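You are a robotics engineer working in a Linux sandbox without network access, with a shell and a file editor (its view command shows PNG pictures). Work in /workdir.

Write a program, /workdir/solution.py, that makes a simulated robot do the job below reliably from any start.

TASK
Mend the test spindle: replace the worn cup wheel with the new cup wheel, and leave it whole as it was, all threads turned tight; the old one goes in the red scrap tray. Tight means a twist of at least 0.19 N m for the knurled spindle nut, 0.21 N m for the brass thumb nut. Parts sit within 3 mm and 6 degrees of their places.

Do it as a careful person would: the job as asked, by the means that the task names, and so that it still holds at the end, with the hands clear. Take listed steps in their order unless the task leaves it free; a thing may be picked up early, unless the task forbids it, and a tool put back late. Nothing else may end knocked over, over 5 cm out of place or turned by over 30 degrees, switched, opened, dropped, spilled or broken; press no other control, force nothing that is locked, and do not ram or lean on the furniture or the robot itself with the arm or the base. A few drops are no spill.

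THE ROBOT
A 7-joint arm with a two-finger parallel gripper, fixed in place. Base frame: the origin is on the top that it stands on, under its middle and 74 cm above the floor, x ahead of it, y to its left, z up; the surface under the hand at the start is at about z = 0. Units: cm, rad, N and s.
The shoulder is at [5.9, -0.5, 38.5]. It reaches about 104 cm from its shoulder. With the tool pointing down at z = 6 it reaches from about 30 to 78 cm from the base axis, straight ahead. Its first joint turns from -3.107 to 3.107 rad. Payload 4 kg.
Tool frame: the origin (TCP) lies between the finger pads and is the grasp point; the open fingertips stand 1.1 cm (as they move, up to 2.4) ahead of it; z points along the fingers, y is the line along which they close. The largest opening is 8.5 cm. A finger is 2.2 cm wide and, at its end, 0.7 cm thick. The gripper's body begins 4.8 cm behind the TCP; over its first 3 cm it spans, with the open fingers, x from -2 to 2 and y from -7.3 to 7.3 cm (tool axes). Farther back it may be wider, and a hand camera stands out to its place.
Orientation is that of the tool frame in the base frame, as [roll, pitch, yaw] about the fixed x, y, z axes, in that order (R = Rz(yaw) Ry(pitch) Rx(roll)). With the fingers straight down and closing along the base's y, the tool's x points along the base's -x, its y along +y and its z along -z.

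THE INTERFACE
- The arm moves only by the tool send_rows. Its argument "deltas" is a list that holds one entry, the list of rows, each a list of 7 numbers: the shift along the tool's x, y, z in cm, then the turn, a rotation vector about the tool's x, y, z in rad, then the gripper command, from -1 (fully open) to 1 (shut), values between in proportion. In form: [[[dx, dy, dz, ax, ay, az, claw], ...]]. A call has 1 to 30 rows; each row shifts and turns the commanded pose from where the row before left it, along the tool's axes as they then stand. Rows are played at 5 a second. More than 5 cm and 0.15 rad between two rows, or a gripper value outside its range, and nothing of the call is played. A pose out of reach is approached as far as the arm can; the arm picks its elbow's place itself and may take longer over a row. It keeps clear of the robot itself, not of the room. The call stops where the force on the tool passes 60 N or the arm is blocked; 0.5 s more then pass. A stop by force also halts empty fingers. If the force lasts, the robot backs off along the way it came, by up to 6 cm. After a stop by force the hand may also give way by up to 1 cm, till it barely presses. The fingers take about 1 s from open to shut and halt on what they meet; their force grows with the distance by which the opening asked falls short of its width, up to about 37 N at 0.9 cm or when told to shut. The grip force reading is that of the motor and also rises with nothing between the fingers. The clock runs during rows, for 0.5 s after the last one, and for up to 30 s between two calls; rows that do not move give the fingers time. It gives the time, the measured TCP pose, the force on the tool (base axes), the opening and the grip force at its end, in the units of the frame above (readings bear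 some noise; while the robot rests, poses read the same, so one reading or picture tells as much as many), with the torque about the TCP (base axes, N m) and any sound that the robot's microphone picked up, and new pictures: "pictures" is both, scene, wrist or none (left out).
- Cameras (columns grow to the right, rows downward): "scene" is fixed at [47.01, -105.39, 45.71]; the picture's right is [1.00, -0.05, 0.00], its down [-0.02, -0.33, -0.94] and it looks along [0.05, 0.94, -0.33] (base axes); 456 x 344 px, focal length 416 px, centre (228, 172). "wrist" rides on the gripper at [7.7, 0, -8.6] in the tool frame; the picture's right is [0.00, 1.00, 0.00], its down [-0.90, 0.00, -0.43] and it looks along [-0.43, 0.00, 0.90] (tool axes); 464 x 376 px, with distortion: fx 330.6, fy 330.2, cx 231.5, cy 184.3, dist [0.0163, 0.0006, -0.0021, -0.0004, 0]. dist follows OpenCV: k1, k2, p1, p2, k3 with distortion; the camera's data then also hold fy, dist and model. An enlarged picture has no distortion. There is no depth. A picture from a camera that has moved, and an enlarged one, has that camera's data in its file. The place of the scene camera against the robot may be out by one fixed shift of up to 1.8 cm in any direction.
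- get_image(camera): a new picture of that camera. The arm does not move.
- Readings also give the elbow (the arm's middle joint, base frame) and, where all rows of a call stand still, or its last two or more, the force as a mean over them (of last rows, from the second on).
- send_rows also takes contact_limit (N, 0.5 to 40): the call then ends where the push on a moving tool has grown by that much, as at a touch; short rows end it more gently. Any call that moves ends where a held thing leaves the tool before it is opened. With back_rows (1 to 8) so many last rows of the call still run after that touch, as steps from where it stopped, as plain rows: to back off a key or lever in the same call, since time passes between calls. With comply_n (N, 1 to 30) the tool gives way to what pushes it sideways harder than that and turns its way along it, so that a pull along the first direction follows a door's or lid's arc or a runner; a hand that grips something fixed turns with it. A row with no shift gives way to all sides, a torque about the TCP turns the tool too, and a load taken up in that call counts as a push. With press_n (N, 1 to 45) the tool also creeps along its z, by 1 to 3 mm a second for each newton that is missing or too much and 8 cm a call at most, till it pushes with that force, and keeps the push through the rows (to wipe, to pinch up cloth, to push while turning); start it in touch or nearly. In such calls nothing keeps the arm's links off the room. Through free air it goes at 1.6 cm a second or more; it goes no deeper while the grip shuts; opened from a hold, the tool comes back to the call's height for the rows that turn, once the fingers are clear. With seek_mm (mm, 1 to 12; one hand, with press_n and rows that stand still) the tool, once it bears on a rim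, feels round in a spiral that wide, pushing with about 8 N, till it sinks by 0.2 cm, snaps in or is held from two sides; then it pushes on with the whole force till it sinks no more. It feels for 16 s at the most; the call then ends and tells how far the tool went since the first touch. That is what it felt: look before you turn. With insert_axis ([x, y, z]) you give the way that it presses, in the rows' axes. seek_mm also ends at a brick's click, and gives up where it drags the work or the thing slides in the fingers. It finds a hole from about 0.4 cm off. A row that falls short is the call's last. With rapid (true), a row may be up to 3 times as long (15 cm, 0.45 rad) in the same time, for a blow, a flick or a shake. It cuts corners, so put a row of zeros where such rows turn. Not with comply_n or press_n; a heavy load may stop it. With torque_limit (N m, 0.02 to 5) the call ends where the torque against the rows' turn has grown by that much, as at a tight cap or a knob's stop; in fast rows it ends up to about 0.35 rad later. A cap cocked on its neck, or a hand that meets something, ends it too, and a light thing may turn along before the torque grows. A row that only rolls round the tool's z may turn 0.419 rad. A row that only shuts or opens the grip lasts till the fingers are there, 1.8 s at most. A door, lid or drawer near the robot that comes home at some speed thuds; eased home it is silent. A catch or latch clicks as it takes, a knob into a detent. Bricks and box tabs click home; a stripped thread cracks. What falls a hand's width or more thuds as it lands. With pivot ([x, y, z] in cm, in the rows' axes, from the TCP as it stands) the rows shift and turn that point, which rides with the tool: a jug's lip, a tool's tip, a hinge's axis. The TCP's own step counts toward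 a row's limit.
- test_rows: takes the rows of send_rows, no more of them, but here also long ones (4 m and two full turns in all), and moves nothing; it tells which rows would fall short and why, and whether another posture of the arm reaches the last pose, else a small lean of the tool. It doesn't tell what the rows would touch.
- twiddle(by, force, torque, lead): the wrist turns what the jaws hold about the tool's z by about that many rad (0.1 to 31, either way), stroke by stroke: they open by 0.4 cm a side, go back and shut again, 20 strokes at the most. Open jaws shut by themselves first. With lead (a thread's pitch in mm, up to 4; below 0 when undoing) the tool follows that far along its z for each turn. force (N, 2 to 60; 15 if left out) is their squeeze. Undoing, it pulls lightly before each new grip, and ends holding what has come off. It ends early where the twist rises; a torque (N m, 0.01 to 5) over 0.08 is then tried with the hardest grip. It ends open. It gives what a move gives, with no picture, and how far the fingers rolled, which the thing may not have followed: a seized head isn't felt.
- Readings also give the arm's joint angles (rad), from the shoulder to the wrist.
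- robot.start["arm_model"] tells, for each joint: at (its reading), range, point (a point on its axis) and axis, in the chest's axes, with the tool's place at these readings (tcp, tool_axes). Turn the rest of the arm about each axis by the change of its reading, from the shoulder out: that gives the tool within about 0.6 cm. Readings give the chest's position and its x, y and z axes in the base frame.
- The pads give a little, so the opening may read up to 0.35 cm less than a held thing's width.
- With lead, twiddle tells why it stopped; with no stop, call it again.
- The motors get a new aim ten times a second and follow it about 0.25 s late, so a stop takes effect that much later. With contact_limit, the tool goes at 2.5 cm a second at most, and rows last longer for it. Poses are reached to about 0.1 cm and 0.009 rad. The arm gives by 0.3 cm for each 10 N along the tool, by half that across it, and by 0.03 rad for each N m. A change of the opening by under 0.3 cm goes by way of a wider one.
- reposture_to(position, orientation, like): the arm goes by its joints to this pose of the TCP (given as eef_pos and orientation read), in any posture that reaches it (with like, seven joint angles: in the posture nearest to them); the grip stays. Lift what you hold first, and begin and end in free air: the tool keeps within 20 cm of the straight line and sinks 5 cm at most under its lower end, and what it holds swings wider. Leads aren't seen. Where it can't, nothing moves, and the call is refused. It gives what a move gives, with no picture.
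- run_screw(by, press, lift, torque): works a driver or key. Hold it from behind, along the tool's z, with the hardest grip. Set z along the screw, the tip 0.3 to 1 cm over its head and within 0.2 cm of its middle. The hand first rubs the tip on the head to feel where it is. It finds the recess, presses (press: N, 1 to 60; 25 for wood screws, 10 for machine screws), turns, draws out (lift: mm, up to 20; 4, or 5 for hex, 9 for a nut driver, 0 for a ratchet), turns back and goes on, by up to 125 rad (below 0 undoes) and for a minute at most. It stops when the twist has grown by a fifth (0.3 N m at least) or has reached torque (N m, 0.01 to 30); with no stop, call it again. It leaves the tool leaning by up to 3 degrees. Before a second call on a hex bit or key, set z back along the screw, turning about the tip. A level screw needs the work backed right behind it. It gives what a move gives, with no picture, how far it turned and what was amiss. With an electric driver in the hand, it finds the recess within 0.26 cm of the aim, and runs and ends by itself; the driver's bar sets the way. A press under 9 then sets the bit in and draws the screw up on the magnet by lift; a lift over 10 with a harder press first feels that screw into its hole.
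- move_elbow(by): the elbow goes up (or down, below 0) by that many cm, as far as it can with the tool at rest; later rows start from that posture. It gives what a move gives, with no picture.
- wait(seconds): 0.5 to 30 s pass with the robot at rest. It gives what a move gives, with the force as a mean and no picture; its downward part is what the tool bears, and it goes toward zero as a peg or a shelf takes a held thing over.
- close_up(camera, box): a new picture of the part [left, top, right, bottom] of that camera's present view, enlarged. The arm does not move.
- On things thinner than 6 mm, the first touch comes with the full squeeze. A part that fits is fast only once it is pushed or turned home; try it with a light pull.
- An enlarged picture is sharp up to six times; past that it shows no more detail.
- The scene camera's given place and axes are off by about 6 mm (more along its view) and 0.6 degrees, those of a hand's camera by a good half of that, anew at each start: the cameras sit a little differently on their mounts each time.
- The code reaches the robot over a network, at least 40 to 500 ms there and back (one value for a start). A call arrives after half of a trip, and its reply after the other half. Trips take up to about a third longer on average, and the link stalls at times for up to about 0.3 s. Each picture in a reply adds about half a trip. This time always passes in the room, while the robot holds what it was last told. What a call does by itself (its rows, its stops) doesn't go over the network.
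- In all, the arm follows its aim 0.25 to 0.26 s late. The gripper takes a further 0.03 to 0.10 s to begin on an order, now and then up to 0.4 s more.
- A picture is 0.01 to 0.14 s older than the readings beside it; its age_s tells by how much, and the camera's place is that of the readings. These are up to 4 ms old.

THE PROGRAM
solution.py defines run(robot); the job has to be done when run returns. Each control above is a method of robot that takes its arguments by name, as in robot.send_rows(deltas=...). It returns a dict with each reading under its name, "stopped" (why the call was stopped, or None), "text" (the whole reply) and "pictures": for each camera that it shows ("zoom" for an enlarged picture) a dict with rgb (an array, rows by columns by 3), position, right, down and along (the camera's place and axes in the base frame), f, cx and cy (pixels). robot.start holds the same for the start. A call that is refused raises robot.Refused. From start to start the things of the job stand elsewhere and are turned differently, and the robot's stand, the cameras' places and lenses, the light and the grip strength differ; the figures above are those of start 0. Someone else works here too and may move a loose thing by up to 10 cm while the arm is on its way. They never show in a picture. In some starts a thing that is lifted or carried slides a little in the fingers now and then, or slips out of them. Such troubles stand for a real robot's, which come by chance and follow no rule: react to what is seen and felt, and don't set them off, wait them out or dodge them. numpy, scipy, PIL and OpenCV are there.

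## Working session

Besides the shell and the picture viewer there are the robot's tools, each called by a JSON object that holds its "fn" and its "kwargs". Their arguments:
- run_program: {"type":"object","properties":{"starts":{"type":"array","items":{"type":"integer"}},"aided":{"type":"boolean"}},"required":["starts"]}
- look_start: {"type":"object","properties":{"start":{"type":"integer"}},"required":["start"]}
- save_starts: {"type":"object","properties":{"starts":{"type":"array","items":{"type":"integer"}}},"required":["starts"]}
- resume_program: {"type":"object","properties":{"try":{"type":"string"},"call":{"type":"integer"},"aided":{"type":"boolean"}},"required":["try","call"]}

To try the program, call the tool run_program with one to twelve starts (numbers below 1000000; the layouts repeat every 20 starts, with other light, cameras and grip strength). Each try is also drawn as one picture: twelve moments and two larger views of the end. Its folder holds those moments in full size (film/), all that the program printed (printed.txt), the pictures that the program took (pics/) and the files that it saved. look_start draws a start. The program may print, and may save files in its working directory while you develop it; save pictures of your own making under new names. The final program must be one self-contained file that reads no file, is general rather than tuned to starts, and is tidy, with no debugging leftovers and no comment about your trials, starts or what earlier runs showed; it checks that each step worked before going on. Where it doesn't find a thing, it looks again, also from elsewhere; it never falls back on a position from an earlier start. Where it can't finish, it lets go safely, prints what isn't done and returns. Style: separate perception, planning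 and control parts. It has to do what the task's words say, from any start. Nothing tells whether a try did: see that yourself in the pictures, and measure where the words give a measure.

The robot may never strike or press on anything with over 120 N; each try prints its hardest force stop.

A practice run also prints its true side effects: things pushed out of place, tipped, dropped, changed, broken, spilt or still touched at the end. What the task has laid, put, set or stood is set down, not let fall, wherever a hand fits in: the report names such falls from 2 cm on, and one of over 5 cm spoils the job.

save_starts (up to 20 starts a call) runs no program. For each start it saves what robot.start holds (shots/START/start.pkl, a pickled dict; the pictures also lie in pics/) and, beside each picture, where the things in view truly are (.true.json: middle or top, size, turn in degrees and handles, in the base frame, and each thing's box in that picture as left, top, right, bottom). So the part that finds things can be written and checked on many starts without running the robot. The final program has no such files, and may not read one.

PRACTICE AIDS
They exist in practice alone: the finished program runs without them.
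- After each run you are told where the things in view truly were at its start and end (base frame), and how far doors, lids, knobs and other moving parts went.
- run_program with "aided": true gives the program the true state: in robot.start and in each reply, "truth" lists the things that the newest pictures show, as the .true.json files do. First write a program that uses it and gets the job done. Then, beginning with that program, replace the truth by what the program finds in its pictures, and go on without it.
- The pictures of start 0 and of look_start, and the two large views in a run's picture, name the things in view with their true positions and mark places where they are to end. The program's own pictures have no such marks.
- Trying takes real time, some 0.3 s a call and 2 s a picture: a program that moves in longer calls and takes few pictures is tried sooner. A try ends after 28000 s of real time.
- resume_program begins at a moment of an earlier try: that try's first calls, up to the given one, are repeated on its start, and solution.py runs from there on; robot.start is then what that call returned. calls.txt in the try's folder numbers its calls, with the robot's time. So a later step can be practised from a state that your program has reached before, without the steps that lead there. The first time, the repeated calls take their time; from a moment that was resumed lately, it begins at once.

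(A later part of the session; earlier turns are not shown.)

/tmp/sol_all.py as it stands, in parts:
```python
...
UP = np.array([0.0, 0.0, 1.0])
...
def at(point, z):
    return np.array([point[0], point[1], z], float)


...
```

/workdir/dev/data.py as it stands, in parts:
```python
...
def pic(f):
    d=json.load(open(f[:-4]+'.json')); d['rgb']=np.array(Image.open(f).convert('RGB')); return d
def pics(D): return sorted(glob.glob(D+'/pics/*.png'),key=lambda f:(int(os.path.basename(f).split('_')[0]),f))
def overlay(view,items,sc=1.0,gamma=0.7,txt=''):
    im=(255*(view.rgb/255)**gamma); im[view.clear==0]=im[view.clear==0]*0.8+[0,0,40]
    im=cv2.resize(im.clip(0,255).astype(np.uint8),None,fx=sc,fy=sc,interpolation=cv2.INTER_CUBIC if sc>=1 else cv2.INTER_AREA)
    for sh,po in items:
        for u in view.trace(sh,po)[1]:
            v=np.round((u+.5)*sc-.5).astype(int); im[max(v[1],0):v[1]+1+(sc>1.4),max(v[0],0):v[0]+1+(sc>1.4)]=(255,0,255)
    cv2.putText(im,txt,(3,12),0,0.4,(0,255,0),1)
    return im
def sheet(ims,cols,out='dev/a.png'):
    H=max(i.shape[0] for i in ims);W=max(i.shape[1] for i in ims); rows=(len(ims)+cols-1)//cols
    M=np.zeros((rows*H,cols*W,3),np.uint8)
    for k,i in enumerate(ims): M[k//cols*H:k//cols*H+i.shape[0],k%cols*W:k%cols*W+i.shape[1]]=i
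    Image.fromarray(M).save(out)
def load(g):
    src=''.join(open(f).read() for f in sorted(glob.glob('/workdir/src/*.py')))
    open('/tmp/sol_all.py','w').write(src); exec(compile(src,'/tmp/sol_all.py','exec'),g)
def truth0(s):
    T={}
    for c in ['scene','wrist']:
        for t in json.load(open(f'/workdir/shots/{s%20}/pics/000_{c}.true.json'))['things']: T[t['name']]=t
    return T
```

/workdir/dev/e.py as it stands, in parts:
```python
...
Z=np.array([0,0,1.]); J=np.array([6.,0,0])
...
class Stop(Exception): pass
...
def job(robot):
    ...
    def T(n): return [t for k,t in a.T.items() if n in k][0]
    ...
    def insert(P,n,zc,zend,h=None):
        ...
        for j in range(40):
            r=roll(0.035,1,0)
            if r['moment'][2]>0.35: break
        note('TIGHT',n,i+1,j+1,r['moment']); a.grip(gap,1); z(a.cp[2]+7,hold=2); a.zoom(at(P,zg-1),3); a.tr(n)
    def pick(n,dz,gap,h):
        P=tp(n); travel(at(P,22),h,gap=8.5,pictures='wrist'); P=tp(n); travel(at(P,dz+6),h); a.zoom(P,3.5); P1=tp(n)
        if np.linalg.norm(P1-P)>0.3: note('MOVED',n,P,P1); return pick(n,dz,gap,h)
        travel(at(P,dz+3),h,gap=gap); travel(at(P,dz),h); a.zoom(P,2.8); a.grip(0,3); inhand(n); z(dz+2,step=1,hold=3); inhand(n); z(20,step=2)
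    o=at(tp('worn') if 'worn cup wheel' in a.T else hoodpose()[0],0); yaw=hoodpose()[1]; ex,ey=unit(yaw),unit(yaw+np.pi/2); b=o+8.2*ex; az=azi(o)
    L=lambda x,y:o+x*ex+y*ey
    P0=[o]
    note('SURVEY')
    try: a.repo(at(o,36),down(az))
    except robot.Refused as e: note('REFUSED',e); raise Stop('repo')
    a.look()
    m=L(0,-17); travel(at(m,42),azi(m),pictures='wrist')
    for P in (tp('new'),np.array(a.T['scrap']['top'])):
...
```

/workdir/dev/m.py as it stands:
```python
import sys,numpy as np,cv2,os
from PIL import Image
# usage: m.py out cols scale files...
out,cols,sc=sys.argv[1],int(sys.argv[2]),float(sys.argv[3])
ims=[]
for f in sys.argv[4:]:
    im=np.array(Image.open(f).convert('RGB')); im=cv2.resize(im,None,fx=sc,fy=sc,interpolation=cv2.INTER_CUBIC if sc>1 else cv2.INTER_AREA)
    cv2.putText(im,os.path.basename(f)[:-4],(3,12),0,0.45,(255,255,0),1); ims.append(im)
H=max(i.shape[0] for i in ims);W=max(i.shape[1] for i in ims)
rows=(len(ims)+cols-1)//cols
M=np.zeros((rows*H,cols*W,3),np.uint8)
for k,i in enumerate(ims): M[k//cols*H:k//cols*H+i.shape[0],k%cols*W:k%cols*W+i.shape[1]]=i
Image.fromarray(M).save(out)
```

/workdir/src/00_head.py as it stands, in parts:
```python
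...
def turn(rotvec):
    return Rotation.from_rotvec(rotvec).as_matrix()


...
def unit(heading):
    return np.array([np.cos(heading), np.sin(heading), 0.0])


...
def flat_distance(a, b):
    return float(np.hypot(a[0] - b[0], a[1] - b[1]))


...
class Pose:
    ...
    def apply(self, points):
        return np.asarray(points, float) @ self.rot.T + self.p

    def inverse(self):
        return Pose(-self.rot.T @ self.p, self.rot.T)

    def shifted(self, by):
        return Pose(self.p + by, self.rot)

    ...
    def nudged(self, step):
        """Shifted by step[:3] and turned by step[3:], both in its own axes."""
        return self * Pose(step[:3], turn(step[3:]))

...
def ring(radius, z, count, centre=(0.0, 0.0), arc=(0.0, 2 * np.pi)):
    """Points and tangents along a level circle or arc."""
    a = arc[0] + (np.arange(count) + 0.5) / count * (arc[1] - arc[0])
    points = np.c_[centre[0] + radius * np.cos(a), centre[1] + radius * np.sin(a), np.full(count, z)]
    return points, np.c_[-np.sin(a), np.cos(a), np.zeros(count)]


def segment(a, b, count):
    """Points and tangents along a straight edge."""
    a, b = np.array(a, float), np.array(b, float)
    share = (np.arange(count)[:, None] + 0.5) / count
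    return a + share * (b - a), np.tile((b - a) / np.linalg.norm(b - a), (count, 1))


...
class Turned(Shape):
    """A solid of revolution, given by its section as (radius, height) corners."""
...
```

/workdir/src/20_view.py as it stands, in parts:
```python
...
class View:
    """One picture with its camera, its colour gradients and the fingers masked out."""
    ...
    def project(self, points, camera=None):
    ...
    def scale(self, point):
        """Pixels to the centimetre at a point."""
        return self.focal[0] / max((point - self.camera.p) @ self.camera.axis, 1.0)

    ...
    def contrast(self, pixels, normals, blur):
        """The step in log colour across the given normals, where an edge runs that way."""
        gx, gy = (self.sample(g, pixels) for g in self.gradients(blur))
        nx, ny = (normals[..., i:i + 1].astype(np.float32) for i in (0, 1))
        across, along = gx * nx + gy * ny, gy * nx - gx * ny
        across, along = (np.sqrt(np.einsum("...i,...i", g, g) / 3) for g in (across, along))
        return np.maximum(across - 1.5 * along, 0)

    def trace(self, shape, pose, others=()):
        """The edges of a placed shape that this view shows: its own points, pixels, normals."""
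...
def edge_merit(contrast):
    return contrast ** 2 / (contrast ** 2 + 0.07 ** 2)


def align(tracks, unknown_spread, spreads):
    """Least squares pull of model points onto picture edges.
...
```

View /workdir/dev/a.png

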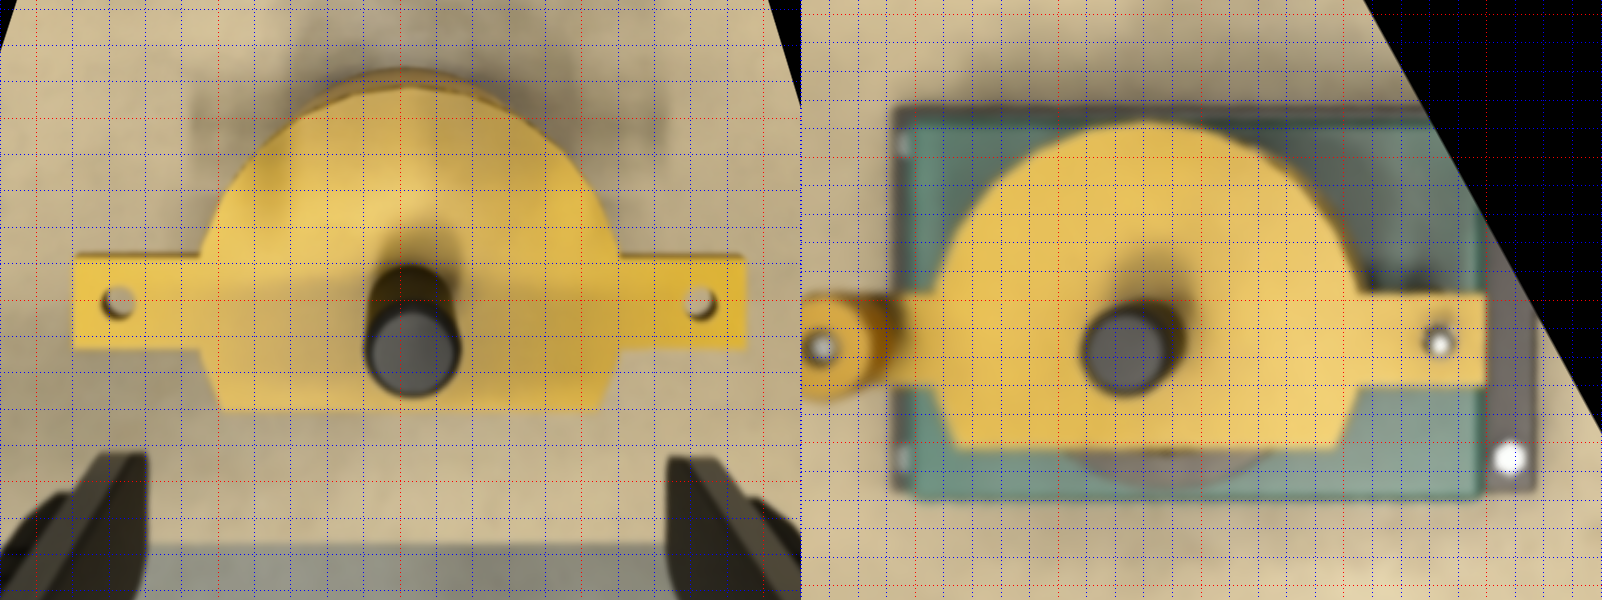

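```bash
cd /workdir; cat > src/10_shapes.py <<'E'

class Hood(Shape):
    """The guard: a cut disc with two holed tabs along x, a skirt and a knob."""

    RADIUS, FLAT, TOP, PLATE = 6.1, -3.0, 7.7, 0.3
    TAB_END, TAB_SIDE, HOLE = 9.5, 1.3, 0.5
    size, radius, height = 16.0, 9.6, 10.3

    def __init__(self):
        r, top, side, end = self.RADIUS, self.TOP, self.TAB_SIDE, self.TAB_END
        self.knob = Turned([(0, top), (1.2, top), (1.2, 10.15), (1.05, 10.3), (0, 10.3)])
        root, cut = np.arcsin(side / r), np.arcsin(self.FLAT / r)
        self.outline = [ring(r, top, 44, arc=(root, np.pi - root)),
                        ring(r, top, 5, arc=(cut, -root)),
                        ring(r, top, 5, arc=(np.pi + root, np.pi - cut)),
                        ring(r, 0.0, 24, arc=(cut, np.pi - cut)),
                        segment((-r * np.cos(cut), self.FLAT, top), (r * np.cos(cut), self.FLAT, top), 26)]
        for way in (-1, 1):
            self.outline.append(ring(self.HOLE, top, 16, centre=(way * POST_SPACING, 0)))
            self.outline.append(segment((way * end, -side, top), (way * end, side, top), 10))
            for y in (-side, side):
                self.outline.append(segment((way * r, y, top), (way * end, y, top), 12))

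    def curves(self, eye):
        return self.outline + self.knob.curves(eye)

    def covers(self, x, y, margin=0.0):
        disc = (np.hypot(x, y) < self.RADIUS + margin) & (y > self.FLAT - margin)
        return disc | (abs(x) < self.TAB_END + margin) & (abs(y) < self.TAB_SIDE + margin)

    def contains(self, points):
        x, y, z = np.moveaxis(points, -1, 0)
        plate = self.covers(x, y, -0.03) & (z > self.TOP - self.PLATE)
        body = (np.hypot(x, y) < self.RADIUS - 0.03) & (y > self.FLAT) & (z > 0)
        return (plate | body) & (z < self.TOP) | self.knob.contains(points)


POST_SPACING = 8.2
HOOD_SHAPE = Hood()
BRASS_SHAPE = Turned([(0.45, 0), (0.9, 0), (0.9, 0.5), (1.38, 0.5), (1.38, 1.7), (1.28, 1.8), (0.52, 1.8), (0.45, 1.73)])
KNURLED_SHAPE = Turned([(0.56, 0), (1.15, 0), (1.15, 0.5), (1.78, 0.5), (1.78, 2.0), (1.68, 2.1), (0.63, 2.1), (0.56, 2.03)])
FLANGE_SHAPE = Turned([(0.62, 0), (2.1, 0), (2.1, 0.4), (1.3, 0.4), (1.3, 2.5), (1.2, 2.6), (0.7, 2.6), (0.62, 2.52)])
WHEEL_SHAPE = Turned([(0.65, 0), (5, 0), (5, 4), (3.8, 4), (3.8, 1.2), (0.65, 1.2)], marks=[(3.1, 1.2)])
E
cat >> dev/data.py <<'E'
def frames(D,g):
    """pictures of an aided1 run, with tool pose, gap, in-hand label and section"""
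    from scipy.spatial.transform import Rotation as Rot
    Pose=g['Pose']; reads=[]; sec=''
    for l in open(D+'/printed.txt'):
        m=re.search(r' [\d.]+ (\[[^]]*\]) (\[[^]]*\]) F .* gap (\S+)',l)
        if m: reads.append(dict(p=np.array(eval(m[1])),R=Rot.from_euler('xyz',eval(m[2])).as_matrix(),gap=float(m[3]),sec=sec,held=None))
        elif l.startswith('## INHAND'):
            m=re.match(r'## INHAND (\w+) \[(.*?)\] tilt (\d+)',l); reads[-1]['held']=(m[1],np.array(m[2].split(),float),int(m[3]))
        elif re.match('## (SURVEY|UNDO|HOOD|FLANGE|WORN|NEW|KNURLED|BRASS)',l): sec=l[3:].strip()
    out=[];k=0;C=None
    for f in pics(D):
        if 'scene' in f: continue
        d=json.load(open(f[:-4]+'.json')); cam=Pose(d['position'],np.c_[d['right'],d['down'],d['along']])
        if C is None: C=Pose(reads[0]['p'],reads[0]['R']).inverse()*cam
        t=cam*C.inverse()
        ok=lambda r:np.linalg.norm(r['p']-t.p)<0.16 and np.abs(r['R']-t.rot).max()<0.01
        j=k
        while j<len(reads) and not ok(reads[j]): j+=1
        if j==len(reads): continue
        if out and j==k and out[-1]['held'] is None and j+1<len(reads) and reads[j+1]['held'] and ok(reads[j+1]): j+=1
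        elif not(reads[j]['sec'].endswith('ON') and 'zoom' in f and reads[j]['gap']>4.3):
            i=j
            while i<len(reads) and ok(reads[i]):
                if reads[i]['held'] and i>k: j=i;break
                i+=1
        k=j; out.append(dict(reads[j],f=f,tool=t,C=C))
    return out
E
cat > dev/t2.py <<'E'
import sys,pickle; sys.path.insert(0,'dev')
from data import *; load(globals())
import itertools
def grid_fit(v,sh,po,half):
    pts,px,n=v.trace(sh,po); s=v.scale(po.p); r=np.arange(-half*s,half*s+1,2.0); S=np.array(list(itertools.product(r,r)))
    m=edge_merit(v.contrast(px[None]+S[:,None],n[None],1.5)).mean(1); d=S[m.argmax()]/s
    return po.shifted(v.camera.rot@[d[0],d[1],0])
res={};ims=[]
for s in (1,2,3,4,5,6,7,10):
    D=f'runs/012_start{s}'; F=frames(D,globals()); T=truth0(s); o=at(T['worn cup wheel']['centre'],0); Rz=turn([0,0,np.pi])
    things={'hood':(HOOD_SHAPE,Pose(o+5.3*UP,Rz)),'brass':(BRASS_SHAPE,Pose(o+[-8.2,0,13])),'kn':(KNURLED_SHAPE,Pose(o+9.8*UP))}
    obs=[]
    for f in F:
        if f['held']: continue
        if f['sec']=='SURVEY' and flat_distance(f['p'],o)<1: obs.append((f,'hood'))
        if f['sec']=='UNDO brass': obs.append((f,'brass'))
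        if f['sec']=='UNDO knurled': obs.append((f,'kn'))
    V=[(View(pic(f['f']),tool=f['tool'],gap=f['gap']),k) for f,k in obs]
    tg=[v.project(grid_fit(v,*things[k],1.0).apply([0,0,things[k][0].height-1])) for v,k in V]
    m=least_squares(lambda m:np.r_[np.concatenate([(v.project(things[k][1].apply([0,0,things[k][0].height-1]),v.stated.nudged(m))-t)/v.scale(things[k][1].p)/0.1 for (v,k),t in zip(V,tg)]),m/[.3,.3,.5,.006,.006,.006]],np.zeros(6),loss='soft_l1').x
    for sp in ([.15,.15,.1,.1],[.07,.05,.05],[.03,.02,.02]):
        tr=[]
        for v,k in V:
            v.camera=v.stated.nudged(m); sh,po=things[k]; pts,px,n=v.trace(sh,po,[things['brass']] if k=='hood' else [])
            tr.append((v,n,lambda x,v=v,P=po.apply(pts):v.project(P,v.stated.nudged(m+x)),v.scale(po.p)))
        m=m+align(tr,[.5]*3+[.01]*3,sp)
    for v,k in V: v.camera=v.stated.nudged(m)
    print(s,len(F),F[0]['C'].p,m[:3],np.degrees(m[3:])); res[s]=m
    if s==1: ims=[overlay(V[i][0],[things[V[i][1]]],1.3) for i in (3,4,7,9,10,12)]
pickle.dump(res,open('dev/mounts.pkl','wb')); sheet(ims,3)
E
python3 dev/t2.py
```

```text
1 88 [ 7.7    0.001 -8.59 ] [ 0.321 -0.147 -0.519] [-0.002 -0.159  0.062]
2 94 [ 7.673 -0.027 -8.605] [-0.074  0.378  0.346] [-0.194 -0.034 -0.014]
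3 97 [ 7.723  0.02  -8.625] [ 0.262 -0.28  -0.728] [-0.31  -0.092 -0.211]
4 88 [ 7.684  0.001 -8.603] [-0.363  0.323 -0.223] [ 0.089 -0.055  0.175]
5 94 [ 7.64  -0.031 -8.6  ] [0.097 0.045 0.254] [-0.18   0.238  0.281]
6 94 [ 7.7    0.047 -8.59 ] [ 0.085  0.031 -0.062] [ 0.172 -0.154  0.118]
7 88 [ 7.68   0.017 -8.59 ] [-0.232  0.165  0.186] [-0.163  0.208  0.002]
10 94 [ 7.49 -0.01 -8.14] [ 0.01   0.017 -1.366] [ 0.255 -0.198  0.334]
```

View /workdir/dev/a.png

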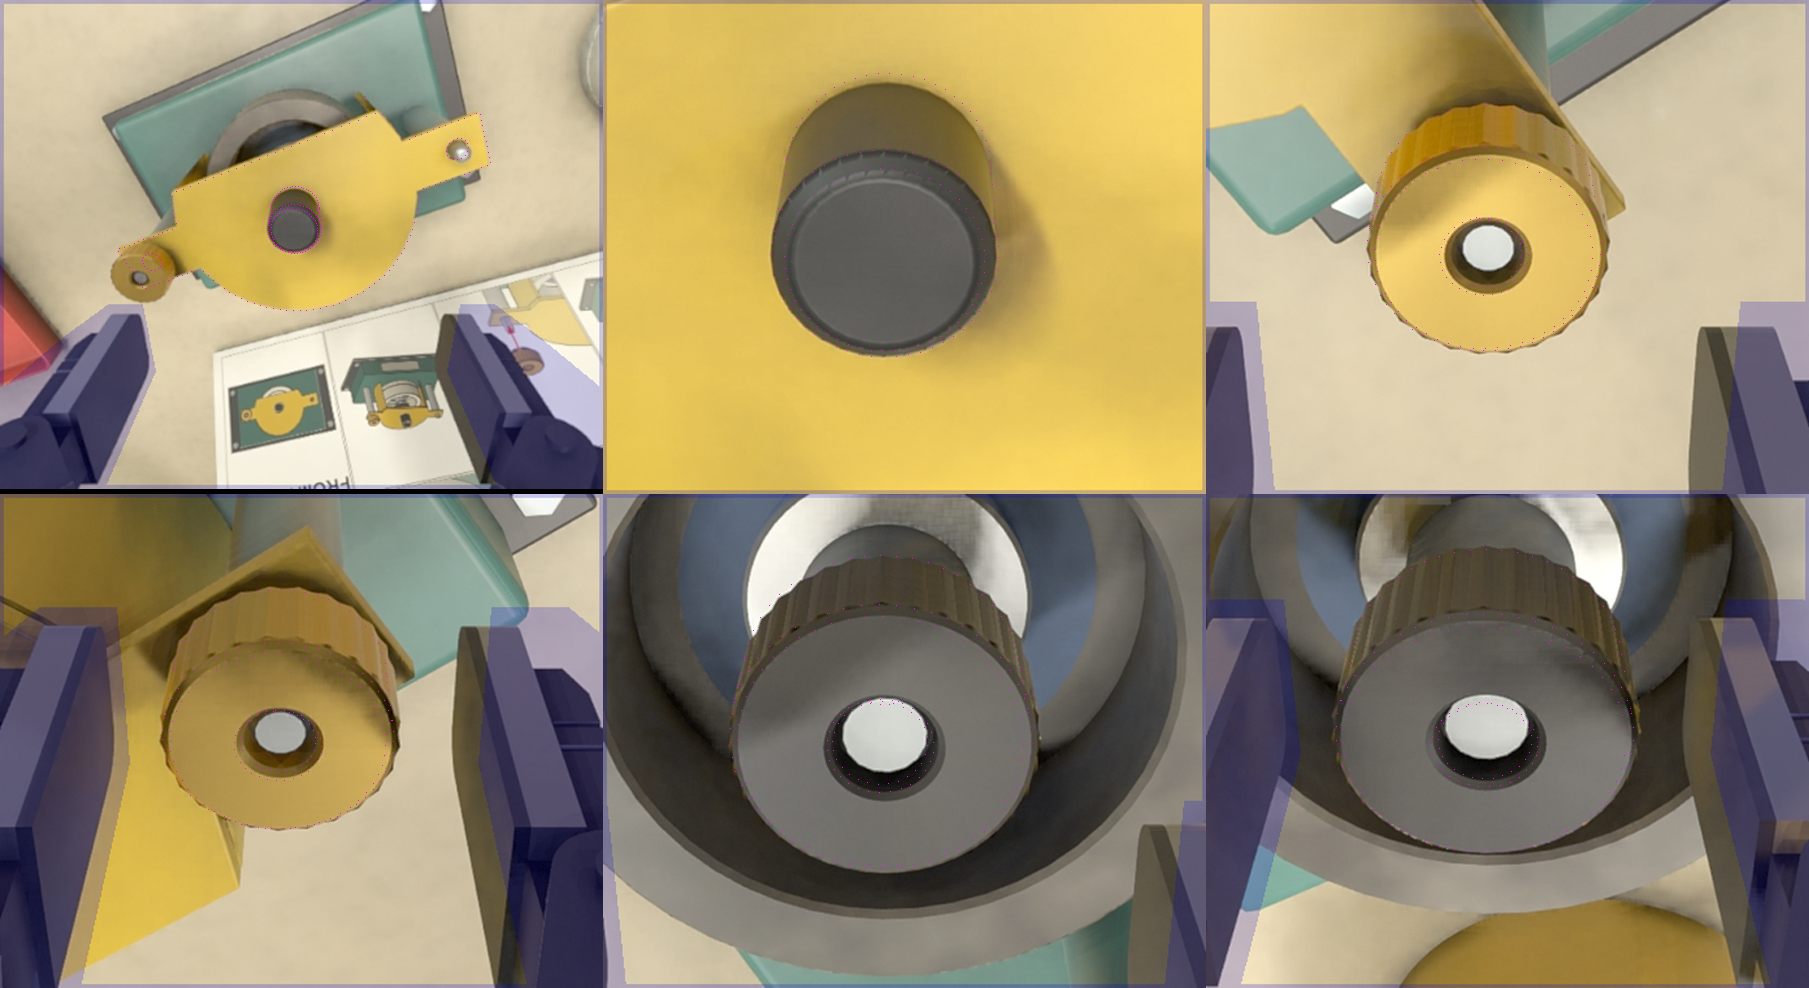

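```bash
cd /workdir; cat > dev/t3.py <<'E'
import sys,pickle; sys.path.insert(0,'dev')
from data import *; load(globals())
M=pickle.load(open('dev/mounts.pkl','rb'))
def fit(v,sh,po,sig):
    for sp in ([.15,.15,.1,.1],[.07,.05,.05],[.03,.02,.02]):
        pts,px,n=v.trace(sh,po); x=align([(v,n,lambda x:v.project(po.nudged(x).apply(pts)),v.scale(po.p))],sig,sp); po=po.nudged(x)
    return po
obs={k:[] for k in ('brass','kn','flange','wheel','knob')}; hood=[]
SH=dict(brass=BRASS_SHAPE,kn=KNURLED_SHAPE,flange=FLANGE_SHAPE,wheel=WHEEL_SHAPE,knob=HOOD_SHAPE.knob)
XY=[.3,.3,0,0,0,0]
for s,m in M.items():
    D=f'runs/012_start{s}'; F=frames(D,globals()); T=truth0(s); o=at(T['worn cup wheel']['centre'],0)
    for f in F:
        if f['held']: continue
        z='zoom' in f['f']; mk=lambda:View(pic(f['f']),m,f['tool'],f['gap']); near=flat_distance(f['p'],o)<1
        def add(k,p): v=mk(); obs[k].append((v,fit(v,SH[k],Pose(p),XY)))
        if f['sec']=='SURVEY' and near and z: add('knob',o+5.3*UP)
        if f['sec']=='SURVEY' and near and not z and f['p'][2]<30: hood.append((mk(),Pose(o+5.3*UP,turn([0,0,np.pi]))))
        if f['sec']=='UNDO brass': add('brass',o+[-8.2,0,13])
        if f['sec']=='UNDO knurled': add('kn',o+9.8*UP)
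        if f['sec']=='FLANGE' and z: add('flange',o+7.2*UP)
        if f['sec'] in('FLANGE','WORN') and z and f['p'][2]>18: add('wheel',o+6*UP)
        if f['sec']=='NEW' and s in(1,4,7) and f['p'][2]<23 and flat_distance(f['p'],o)>10: add('wheel',at(T['new cup wheel']['centre'],0))
        for k,n in (('flange','FLANGE ON'),('kn','KNURLED ON'),('brass','BRASS ON')):
            if f['sec']==n and z and f['p'][2]<10: add(k,at(f['p'],0))
ims=[]
for k,O in obs.items():
    sh=SH[k]; z0=sh.section[:,1].min(); st=0.014 if k=='wheel' else 0.007
    r=np.arange(0.2,sh.radius+0.25,st); z=np.arange(sh.height+0.3,z0-0.2,-st); R,Z=np.meshgrid(r,z); A=np.zeros(R.shape)
    for v,po in O:
        for a in np.arange(24)*2*np.pi/24+np.random.rand():
            P=po.p+R[...,None]*unit(a)+Z[...,None]*UP; px=v.project(P); t=v.project(P+0.01*unit(a+np.pi/2))-px; n=t[...,::-1]*[1,-1]/np.linalg.norm(t,axis=-1,keepdims=True)
            c=v.contrast(px,n,0.7); A+=c/(c+0.15)
    A/=len(O)*24
    pk=np.argwhere((A==ndimage.maximum_filter(A,9))&(A>0.3*A.max())); pk=sorted(pk,key=lambda p:-A[tuple(p)])[:12]
    print(k,len(O),[(round(r[j],3).item(),round(z[i],3).item(),round(A[i,j],2).item()) for i,j in pk])
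    im=cv2.applyColorMap((255*A/A.max()).astype(np.uint8),cv2.COLORMAP_VIRIDIS)[...,::-1].copy()
    for a,b in sh.section: cv2.circle(im,(int(round((a-r[0])/st)),int(round((z[0]-b)/st))),2,(255,0,0),-1)
    ims.append(im)
sheet(ims,5)
for i,(P,Tn) in enumerate(HOOD_SHAPE.outline):
    N=np.cross(Tn,UP); d=np.arange(-.3,.301,.02); A=np.zeros((len(d),len(d)))
    for v,po in hood:
        Q=P+d[:,None,None,None]*N+d[None,:,None,None]*UP; px=v.project(po.apply(Q)); t=v.project(po.apply(Q+.01*Tn))-px; n=t[...,::-1]*[1,-1]/np.linalg.norm(t,axis=-1,keepdims=True)
        A+=v.contrast(px,n,0.7).mean(-1)
    a,b=np.unravel_index(A.argmax(),A.shape); print(i,P[len(P)//2],'out',(d[a]*N[len(P)//2]).round(2),'dz',d[b].round(2),(A.max()/len(hood)).round(2))
E
python3 dev/t3.py
```

```text
brass 40 [(0.515, 1.806, 0.72), (1.313, 1.799, 0.62), (0.445, 1.708, 0.57), (1.404, 1.757, 0.55), (0.298, 1.603, 0.53), (1.383, 1.701, 0.53), (1.432, 0.644, 0.31), (1.334, 0.14, 0.22)]
kn 40 [(0.641, 2.036, 0.6), (0.711, 2.134, 0.55), (1.796, 2.05, 0.55), (0.494, 1.805, 0.55), (1.726, 2.148, 0.5), (1.831, 0.664, 0.27), (1.719, 0.363, 0.2), (1.67, 0.223, 0.19)]
flange 32 [(0.739, 2.564, 0.58), (1.299, 2.473, 0.52), (2.027, 0.555, 0.5), (1.222, 2.557, 0.5), (2.097, 0.422, 0.47), (0.662, 2.473, 0.43), (1.313, 0.674, 0.34), (0.578, 2.319, 0.3), (0.627, 2.718, 0.27), (1.327, 1.199, 0.21), (2.279, 1.325, 0.19), (1.649, 1.759, 0.19)]
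wheel 25 [(3.798, 3.852, 0.67), (3.084, 1.206, 0.57), (3.882, 3.978, 0.56), (4.988, 3.894, 0.51), (4.904, 4.02, 0.51), (3.77, 1.318, 0.44), (0.606, 3.376, 0.34), (4.302, 0.254, 0.34), (4.344, 0.17, 0.34), (0.62, 1.024, 0.33), (3.518, 1.836, 0.33), (4.106, 0.646, 0.32)]
knob 24 [(1.208, 9.956, 0.71), (0.963, 10.159, 0.61), (1.012, 10.383, 0.46), (1.208, 7.807, 0.33), (1.089, 10.236, 0.3)]
0 [-0.188  6.097  7.7  ] out [ 0.   -0.04 -0.  ] dz -0.08 0.35
1 [ 5.699 -2.174  7.7  ] out [ 0. -0.  0.] dz -0.2 0.31
2 [-5.699 -2.174  7.7  ] out [ 0.04  0.01 -0.  ] dz -0.12 0.35
3 [-0.529  6.077  0.   ] out [-0.    0.02  0.  ] dz 0.2 0.09
4 [ 0.204 -3.     7.7  ] out [ 0.   -0.08  0.  ] dz -0.2 0.48
5 [-8.69  -0.098  7.7  ] out [-0. -0.  0.] dz -0.04 0.31
6 [-9.5   0.13  7.7 ] out [0. 0. 0.] dz -0.08 0.32
7 [-7.942 -1.3    7.7  ] out [ 0.  0. -0.] dz -0.2 0.36
8 [-7.942  1.3    7.7  ] out [-0.   -0.02  0.  ] dz -0.04 0.46
9 [ 7.71  -0.098  7.7  ] out [-0.29 -0.06  0.  ] dz 0.1 0.07
10 [9.5  0.13 7.7 ] out [0.14 0.   0.  ] dz -0.12 0.09
11 [ 7.942 -1.3    7.7  ] out [ 0. -0.  0.] dz -0.24 0.27
12 [7.942 1.3   7.7  ] out [ 0. -0.  0.] dz -0.18 0.37
```

View /workdir/dev/a.png

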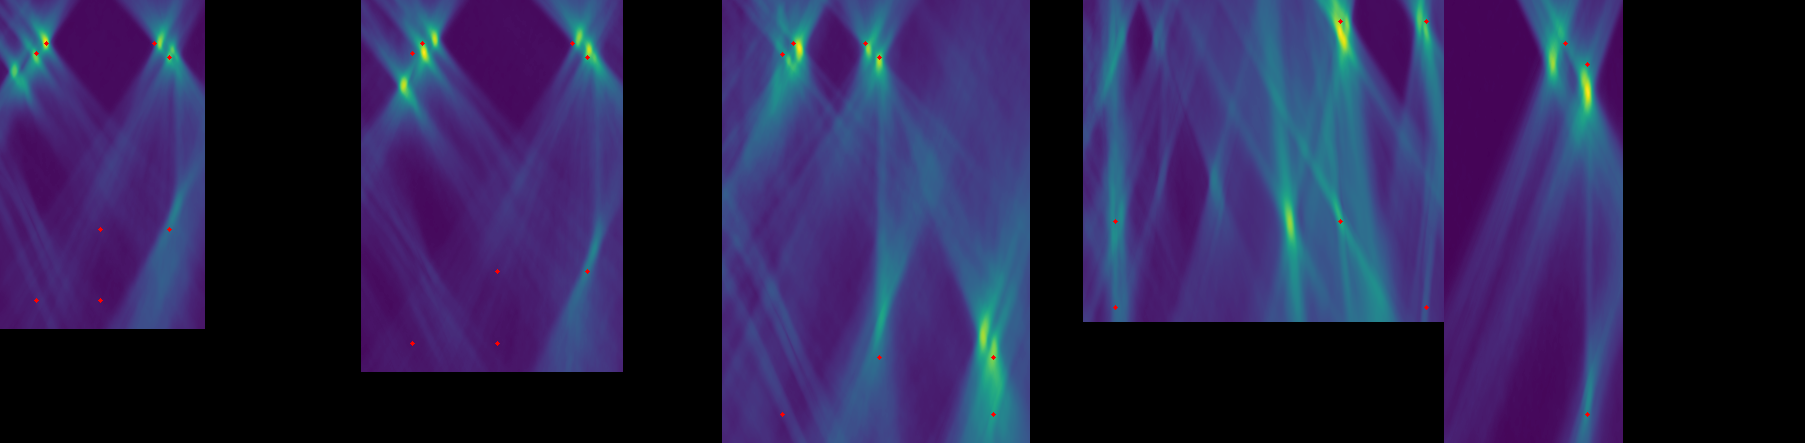

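```bash
cd /workdir; python3 - <<'E'
s=open('src/10_shapes.py').read()
i=s.index('BRASS_SHAPE')
s=s[:i]+'''BRASS_SHAPE = Turned([(0.44, 0), (0.9, 0), (0.9, 0.5), (1.4, 0.5), (1.4, 1.77), (1.32, 1.85), (0.52, 1.85),
                      (0.44, 1.77)])
KNURLED_SHAPE = Turned([(0.64, 0), (1.15, 0), (1.15, 0.55), (1.8, 0.55), (1.8, 2.07), (1.72, 2.15), (0.72, 2.15),
                        (0.64, 2.07)])
FLANGE_SHAPE = Turned([(0.66, 0), (2.05, 0), (2.1, 0.52), (2.02, 0.6), (1.3, 0.6), (1.3, 2.52), (1.22, 2.6),
                       (0.74, 2.6), (0.66, 2.52)])
WHEEL_SHAPE = Turned([(0.65, 0), (5, 0), (5, 3.9), (4.9, 4), (3.9, 4), (3.8, 3.9), (3.8, 1.2), (0.65, 1.2)],
                     marks=[(3.1, 1.2)])
'''
s=s.replace("(1.2, 10.15), (1.05, 10.3)","(1.2, 10.05), (0.95, 10.3)").replace("6.1, -3.0, 7.7","6.1, -3.05, 7.7")
open('src/10_shapes.py','w').write(s)
E
python3 dev/t2.py; python3 dev/t3.py | cut -c1-190; grep -h -A3 'TIGHT' runs/012_start[1-4]/printed.txt | grep TRUE;  grep -h -A6 'INS [kb]' runs/012_start[1-3]/printed.txt | grep TRUE; python3 dev/m.py dev/b.png 3 1 runs/007_start1/pics/081_zoom.png runs/007_start1/pics/094_zoom.png runs/012_start1/pics/195_wrist.png
```

```text
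1 88 [ 7.7    0.001 -8.59 ] [ 0.309 -0.202 -0.63 ] [-0.201 -0.123  0.029]
2 94 [ 7.673 -0.027 -8.605] [-0.05   0.344  0.2  ] [-0.334 -0.103 -0.03 ]
3 97 [ 7.723  0.02  -8.625] [ 0.257 -0.305 -0.791] [-0.428 -0.084 -0.206]
4 88 [ 7.684  0.001 -8.603] [-0.331  0.288 -0.373] [-0.07  -0.165  0.164]
5 94 [ 7.64  -0.031 -8.6  ] [0.11  0.012 0.153] [-0.307  0.186  0.269]
6 94 [ 7.7    0.047 -8.59 ] [ 0.087 -0.036 -0.227] [-0.072 -0.17   0.166]
7 88 [ 7.68   0.017 -8.59 ] [-0.211  0.129  0.077] [-0.29   0.139 -0.01 ]
10 94 [ 7.49 -0.01 -8.14] [ 0.002 -0.032 -1.494] [ 0.072 -0.177  0.321]
brass 40 [(0.522, 1.856, 0.72), (1.327, 1.842, 0.63), (0.445, 1.758, 0.56), (1.411, 1.793, 0.56), (0.298, 1.646, 0.54), (1.446, 0.694, 0.31), (1.348, 0.204, 0.22)]
kn 40 [(0.641, 2.065, 0.64), (1.81, 2.086, 0.61), (0.718, 2.156, 0.61), (0.501, 1.834, 0.55), (1.74, 2.177, 0.55), (1.838, 0.658, 0.28), (1.74, 0.399, 0.22)]
flange 32 [(0.739, 2.627, 0.61), (1.229, 2.613, 0.54), (2.034, 0.604, 0.54), (1.306, 2.529, 0.53), (2.111, 0.513, 0.49), (0.669, 2.529, 0.48), (1.313, 0.723, 0.36), (0.585, 2.368, 0.31), (0.
wheel 25 [(3.812, 3.894, 0.68), (3.854, 3.782, 0.67), (3.098, 1.22, 0.58), (3.91, 4.006, 0.57), (5.016, 3.908, 0.53), (4.932, 4.076, 0.51), (3.756, 4.258, 0.49), (3.784, 1.36, 0.44), (0.606,
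knob 24 [(1.208, 10.068, 0.82), (0.956, 10.264, 0.71), (1.019, 10.488, 0.47), (1.152, 9.872, 0.47), (1.208, 7.982, 0.37), (1.089, 10.355, 0.32), (1.047, 10.229, 0.28)]
0 [-0.188  6.097  7.7  ] out [ 0.   -0.02 -0.  ] dz -0.04 0.35
1 [ 5.689 -2.201  7.7  ] out [ 0.04 -0.01  0.  ] dz -0.18 0.3
2 [-5.689 -2.201  7.7  ] out [ 0.02  0.01 -0.  ] dz -0.08 0.35
3 [-0.532  6.077  0.   ] out [-0.    0.02  0.  ] dz 0.28 0.09
4 [ 0.203 -3.05   7.7  ] out [ 0.   -0.04  0.  ] dz -0.16 0.48
5 [-8.69  -0.098  7.7  ] out [-0. -0.  0.] dz 0.02 0.3
6 [-9.5   0.13  7.7 ] out [-0.02 -0.   -0.  ] dz -0.02 0.32
7 [-7.942 -1.3    7.7  ] out [-0.   -0.02  0.  ] dz -0.18 0.36
8 [-7.942  1.3    7.7  ] out [-0.   -0.02  0.  ] dz -0.02 0.47
9 [ 7.71  -0.098  7.7  ] out [-0.29 -0.06  0.  ] dz 0.18 0.07
10 [9.5  0.13 7.7 ] out [0.14 0.   0.  ] dz -0.04 0.09
11 [ 7.942 -1.3    7.7  ] out [ 0.   -0.02  0.  ] dz -0.2 0.27
12 [7.942 1.3   7.7  ] out [ 0. -0.  0.] dz -0.16 0.38
   TRUE knurled spindle nut [48.0, -23.1, 10.9] -73.0 0 [9.8, 11.9]
   TRUE brass thumb nut [39.8, -23.1, 13.9] 44.0 0 [13.0, 14.8]
   TRUE knurled spindle nut [48.0, 26.9, 10.9] -72.0 0 [9.8, 11.9]
   TRUE brass thumb nut [39.8, 26.9, 13.9] -93.0 0 [13.0, 14.8]
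   TRUE knurled spindle nut [48.0, -23.1, 10.9] -69.0 0 [9.8, 11.9]
   TRUE brass thumb nut [39.8, -23.1, 13.9] 42.0 0 [13.0, 14.8]
   TRUE knurled spindle nut [48.0, 26.9, 10.9] -72.0 0 [9.8, 11.9]
   TRUE brass thumb nut [39.8, 26.9, 13.9] -90.0 0 [13.0, 14.8]
   TRUE knurled spindle nut [48.0, -23.1, 11.9] -74.0 0 [10.9, 13.0]
   TRUE knurled spindle nut [48.0, -23.1, 11.9] -74.0 0 [10.9, 13.0]
   TRUE brass thumb nut [39.8, -23.1, 14.7] 71.0 0 [13.8, 15.6]
   TRUE brass thumb nut [39.8, -23.1, 14.7] 71.0 0 [13.8, 15.6]
   TRUE knurled spindle nut [48.0, 26.9, 11.9] -72.0 0 [10.9, 13.0]
   TRUE knurled spindle nut [48.0, 26.9, 11.9] -72.0 0 [10.9, 13.0]
   TRUE brass thumb nut [39.8, 26.9, 14.7] -66.0 0 [13.8, 15.6]
   TRUE brass thumb nut [39.8, 26.9, 14.7] -66.0 0 [13.8, 15.6]
   TRUE knurled spindle nut [48.0, -23.1, 11.9] -75.0 0 [10.9, 13.0]
   TRUE knurled spindle nut [48.0, -23.1, 11.9] -75.0 0 [10.9, 13.0]
   TRUE brass thumb nut [39.8, -23.1, 14.7] 71.0 0 [13.8, 15.6]
   TRUE brass thumb nut [39.8, -23.1, 14.7] 71.0 0 [13.8, 15.6]
```

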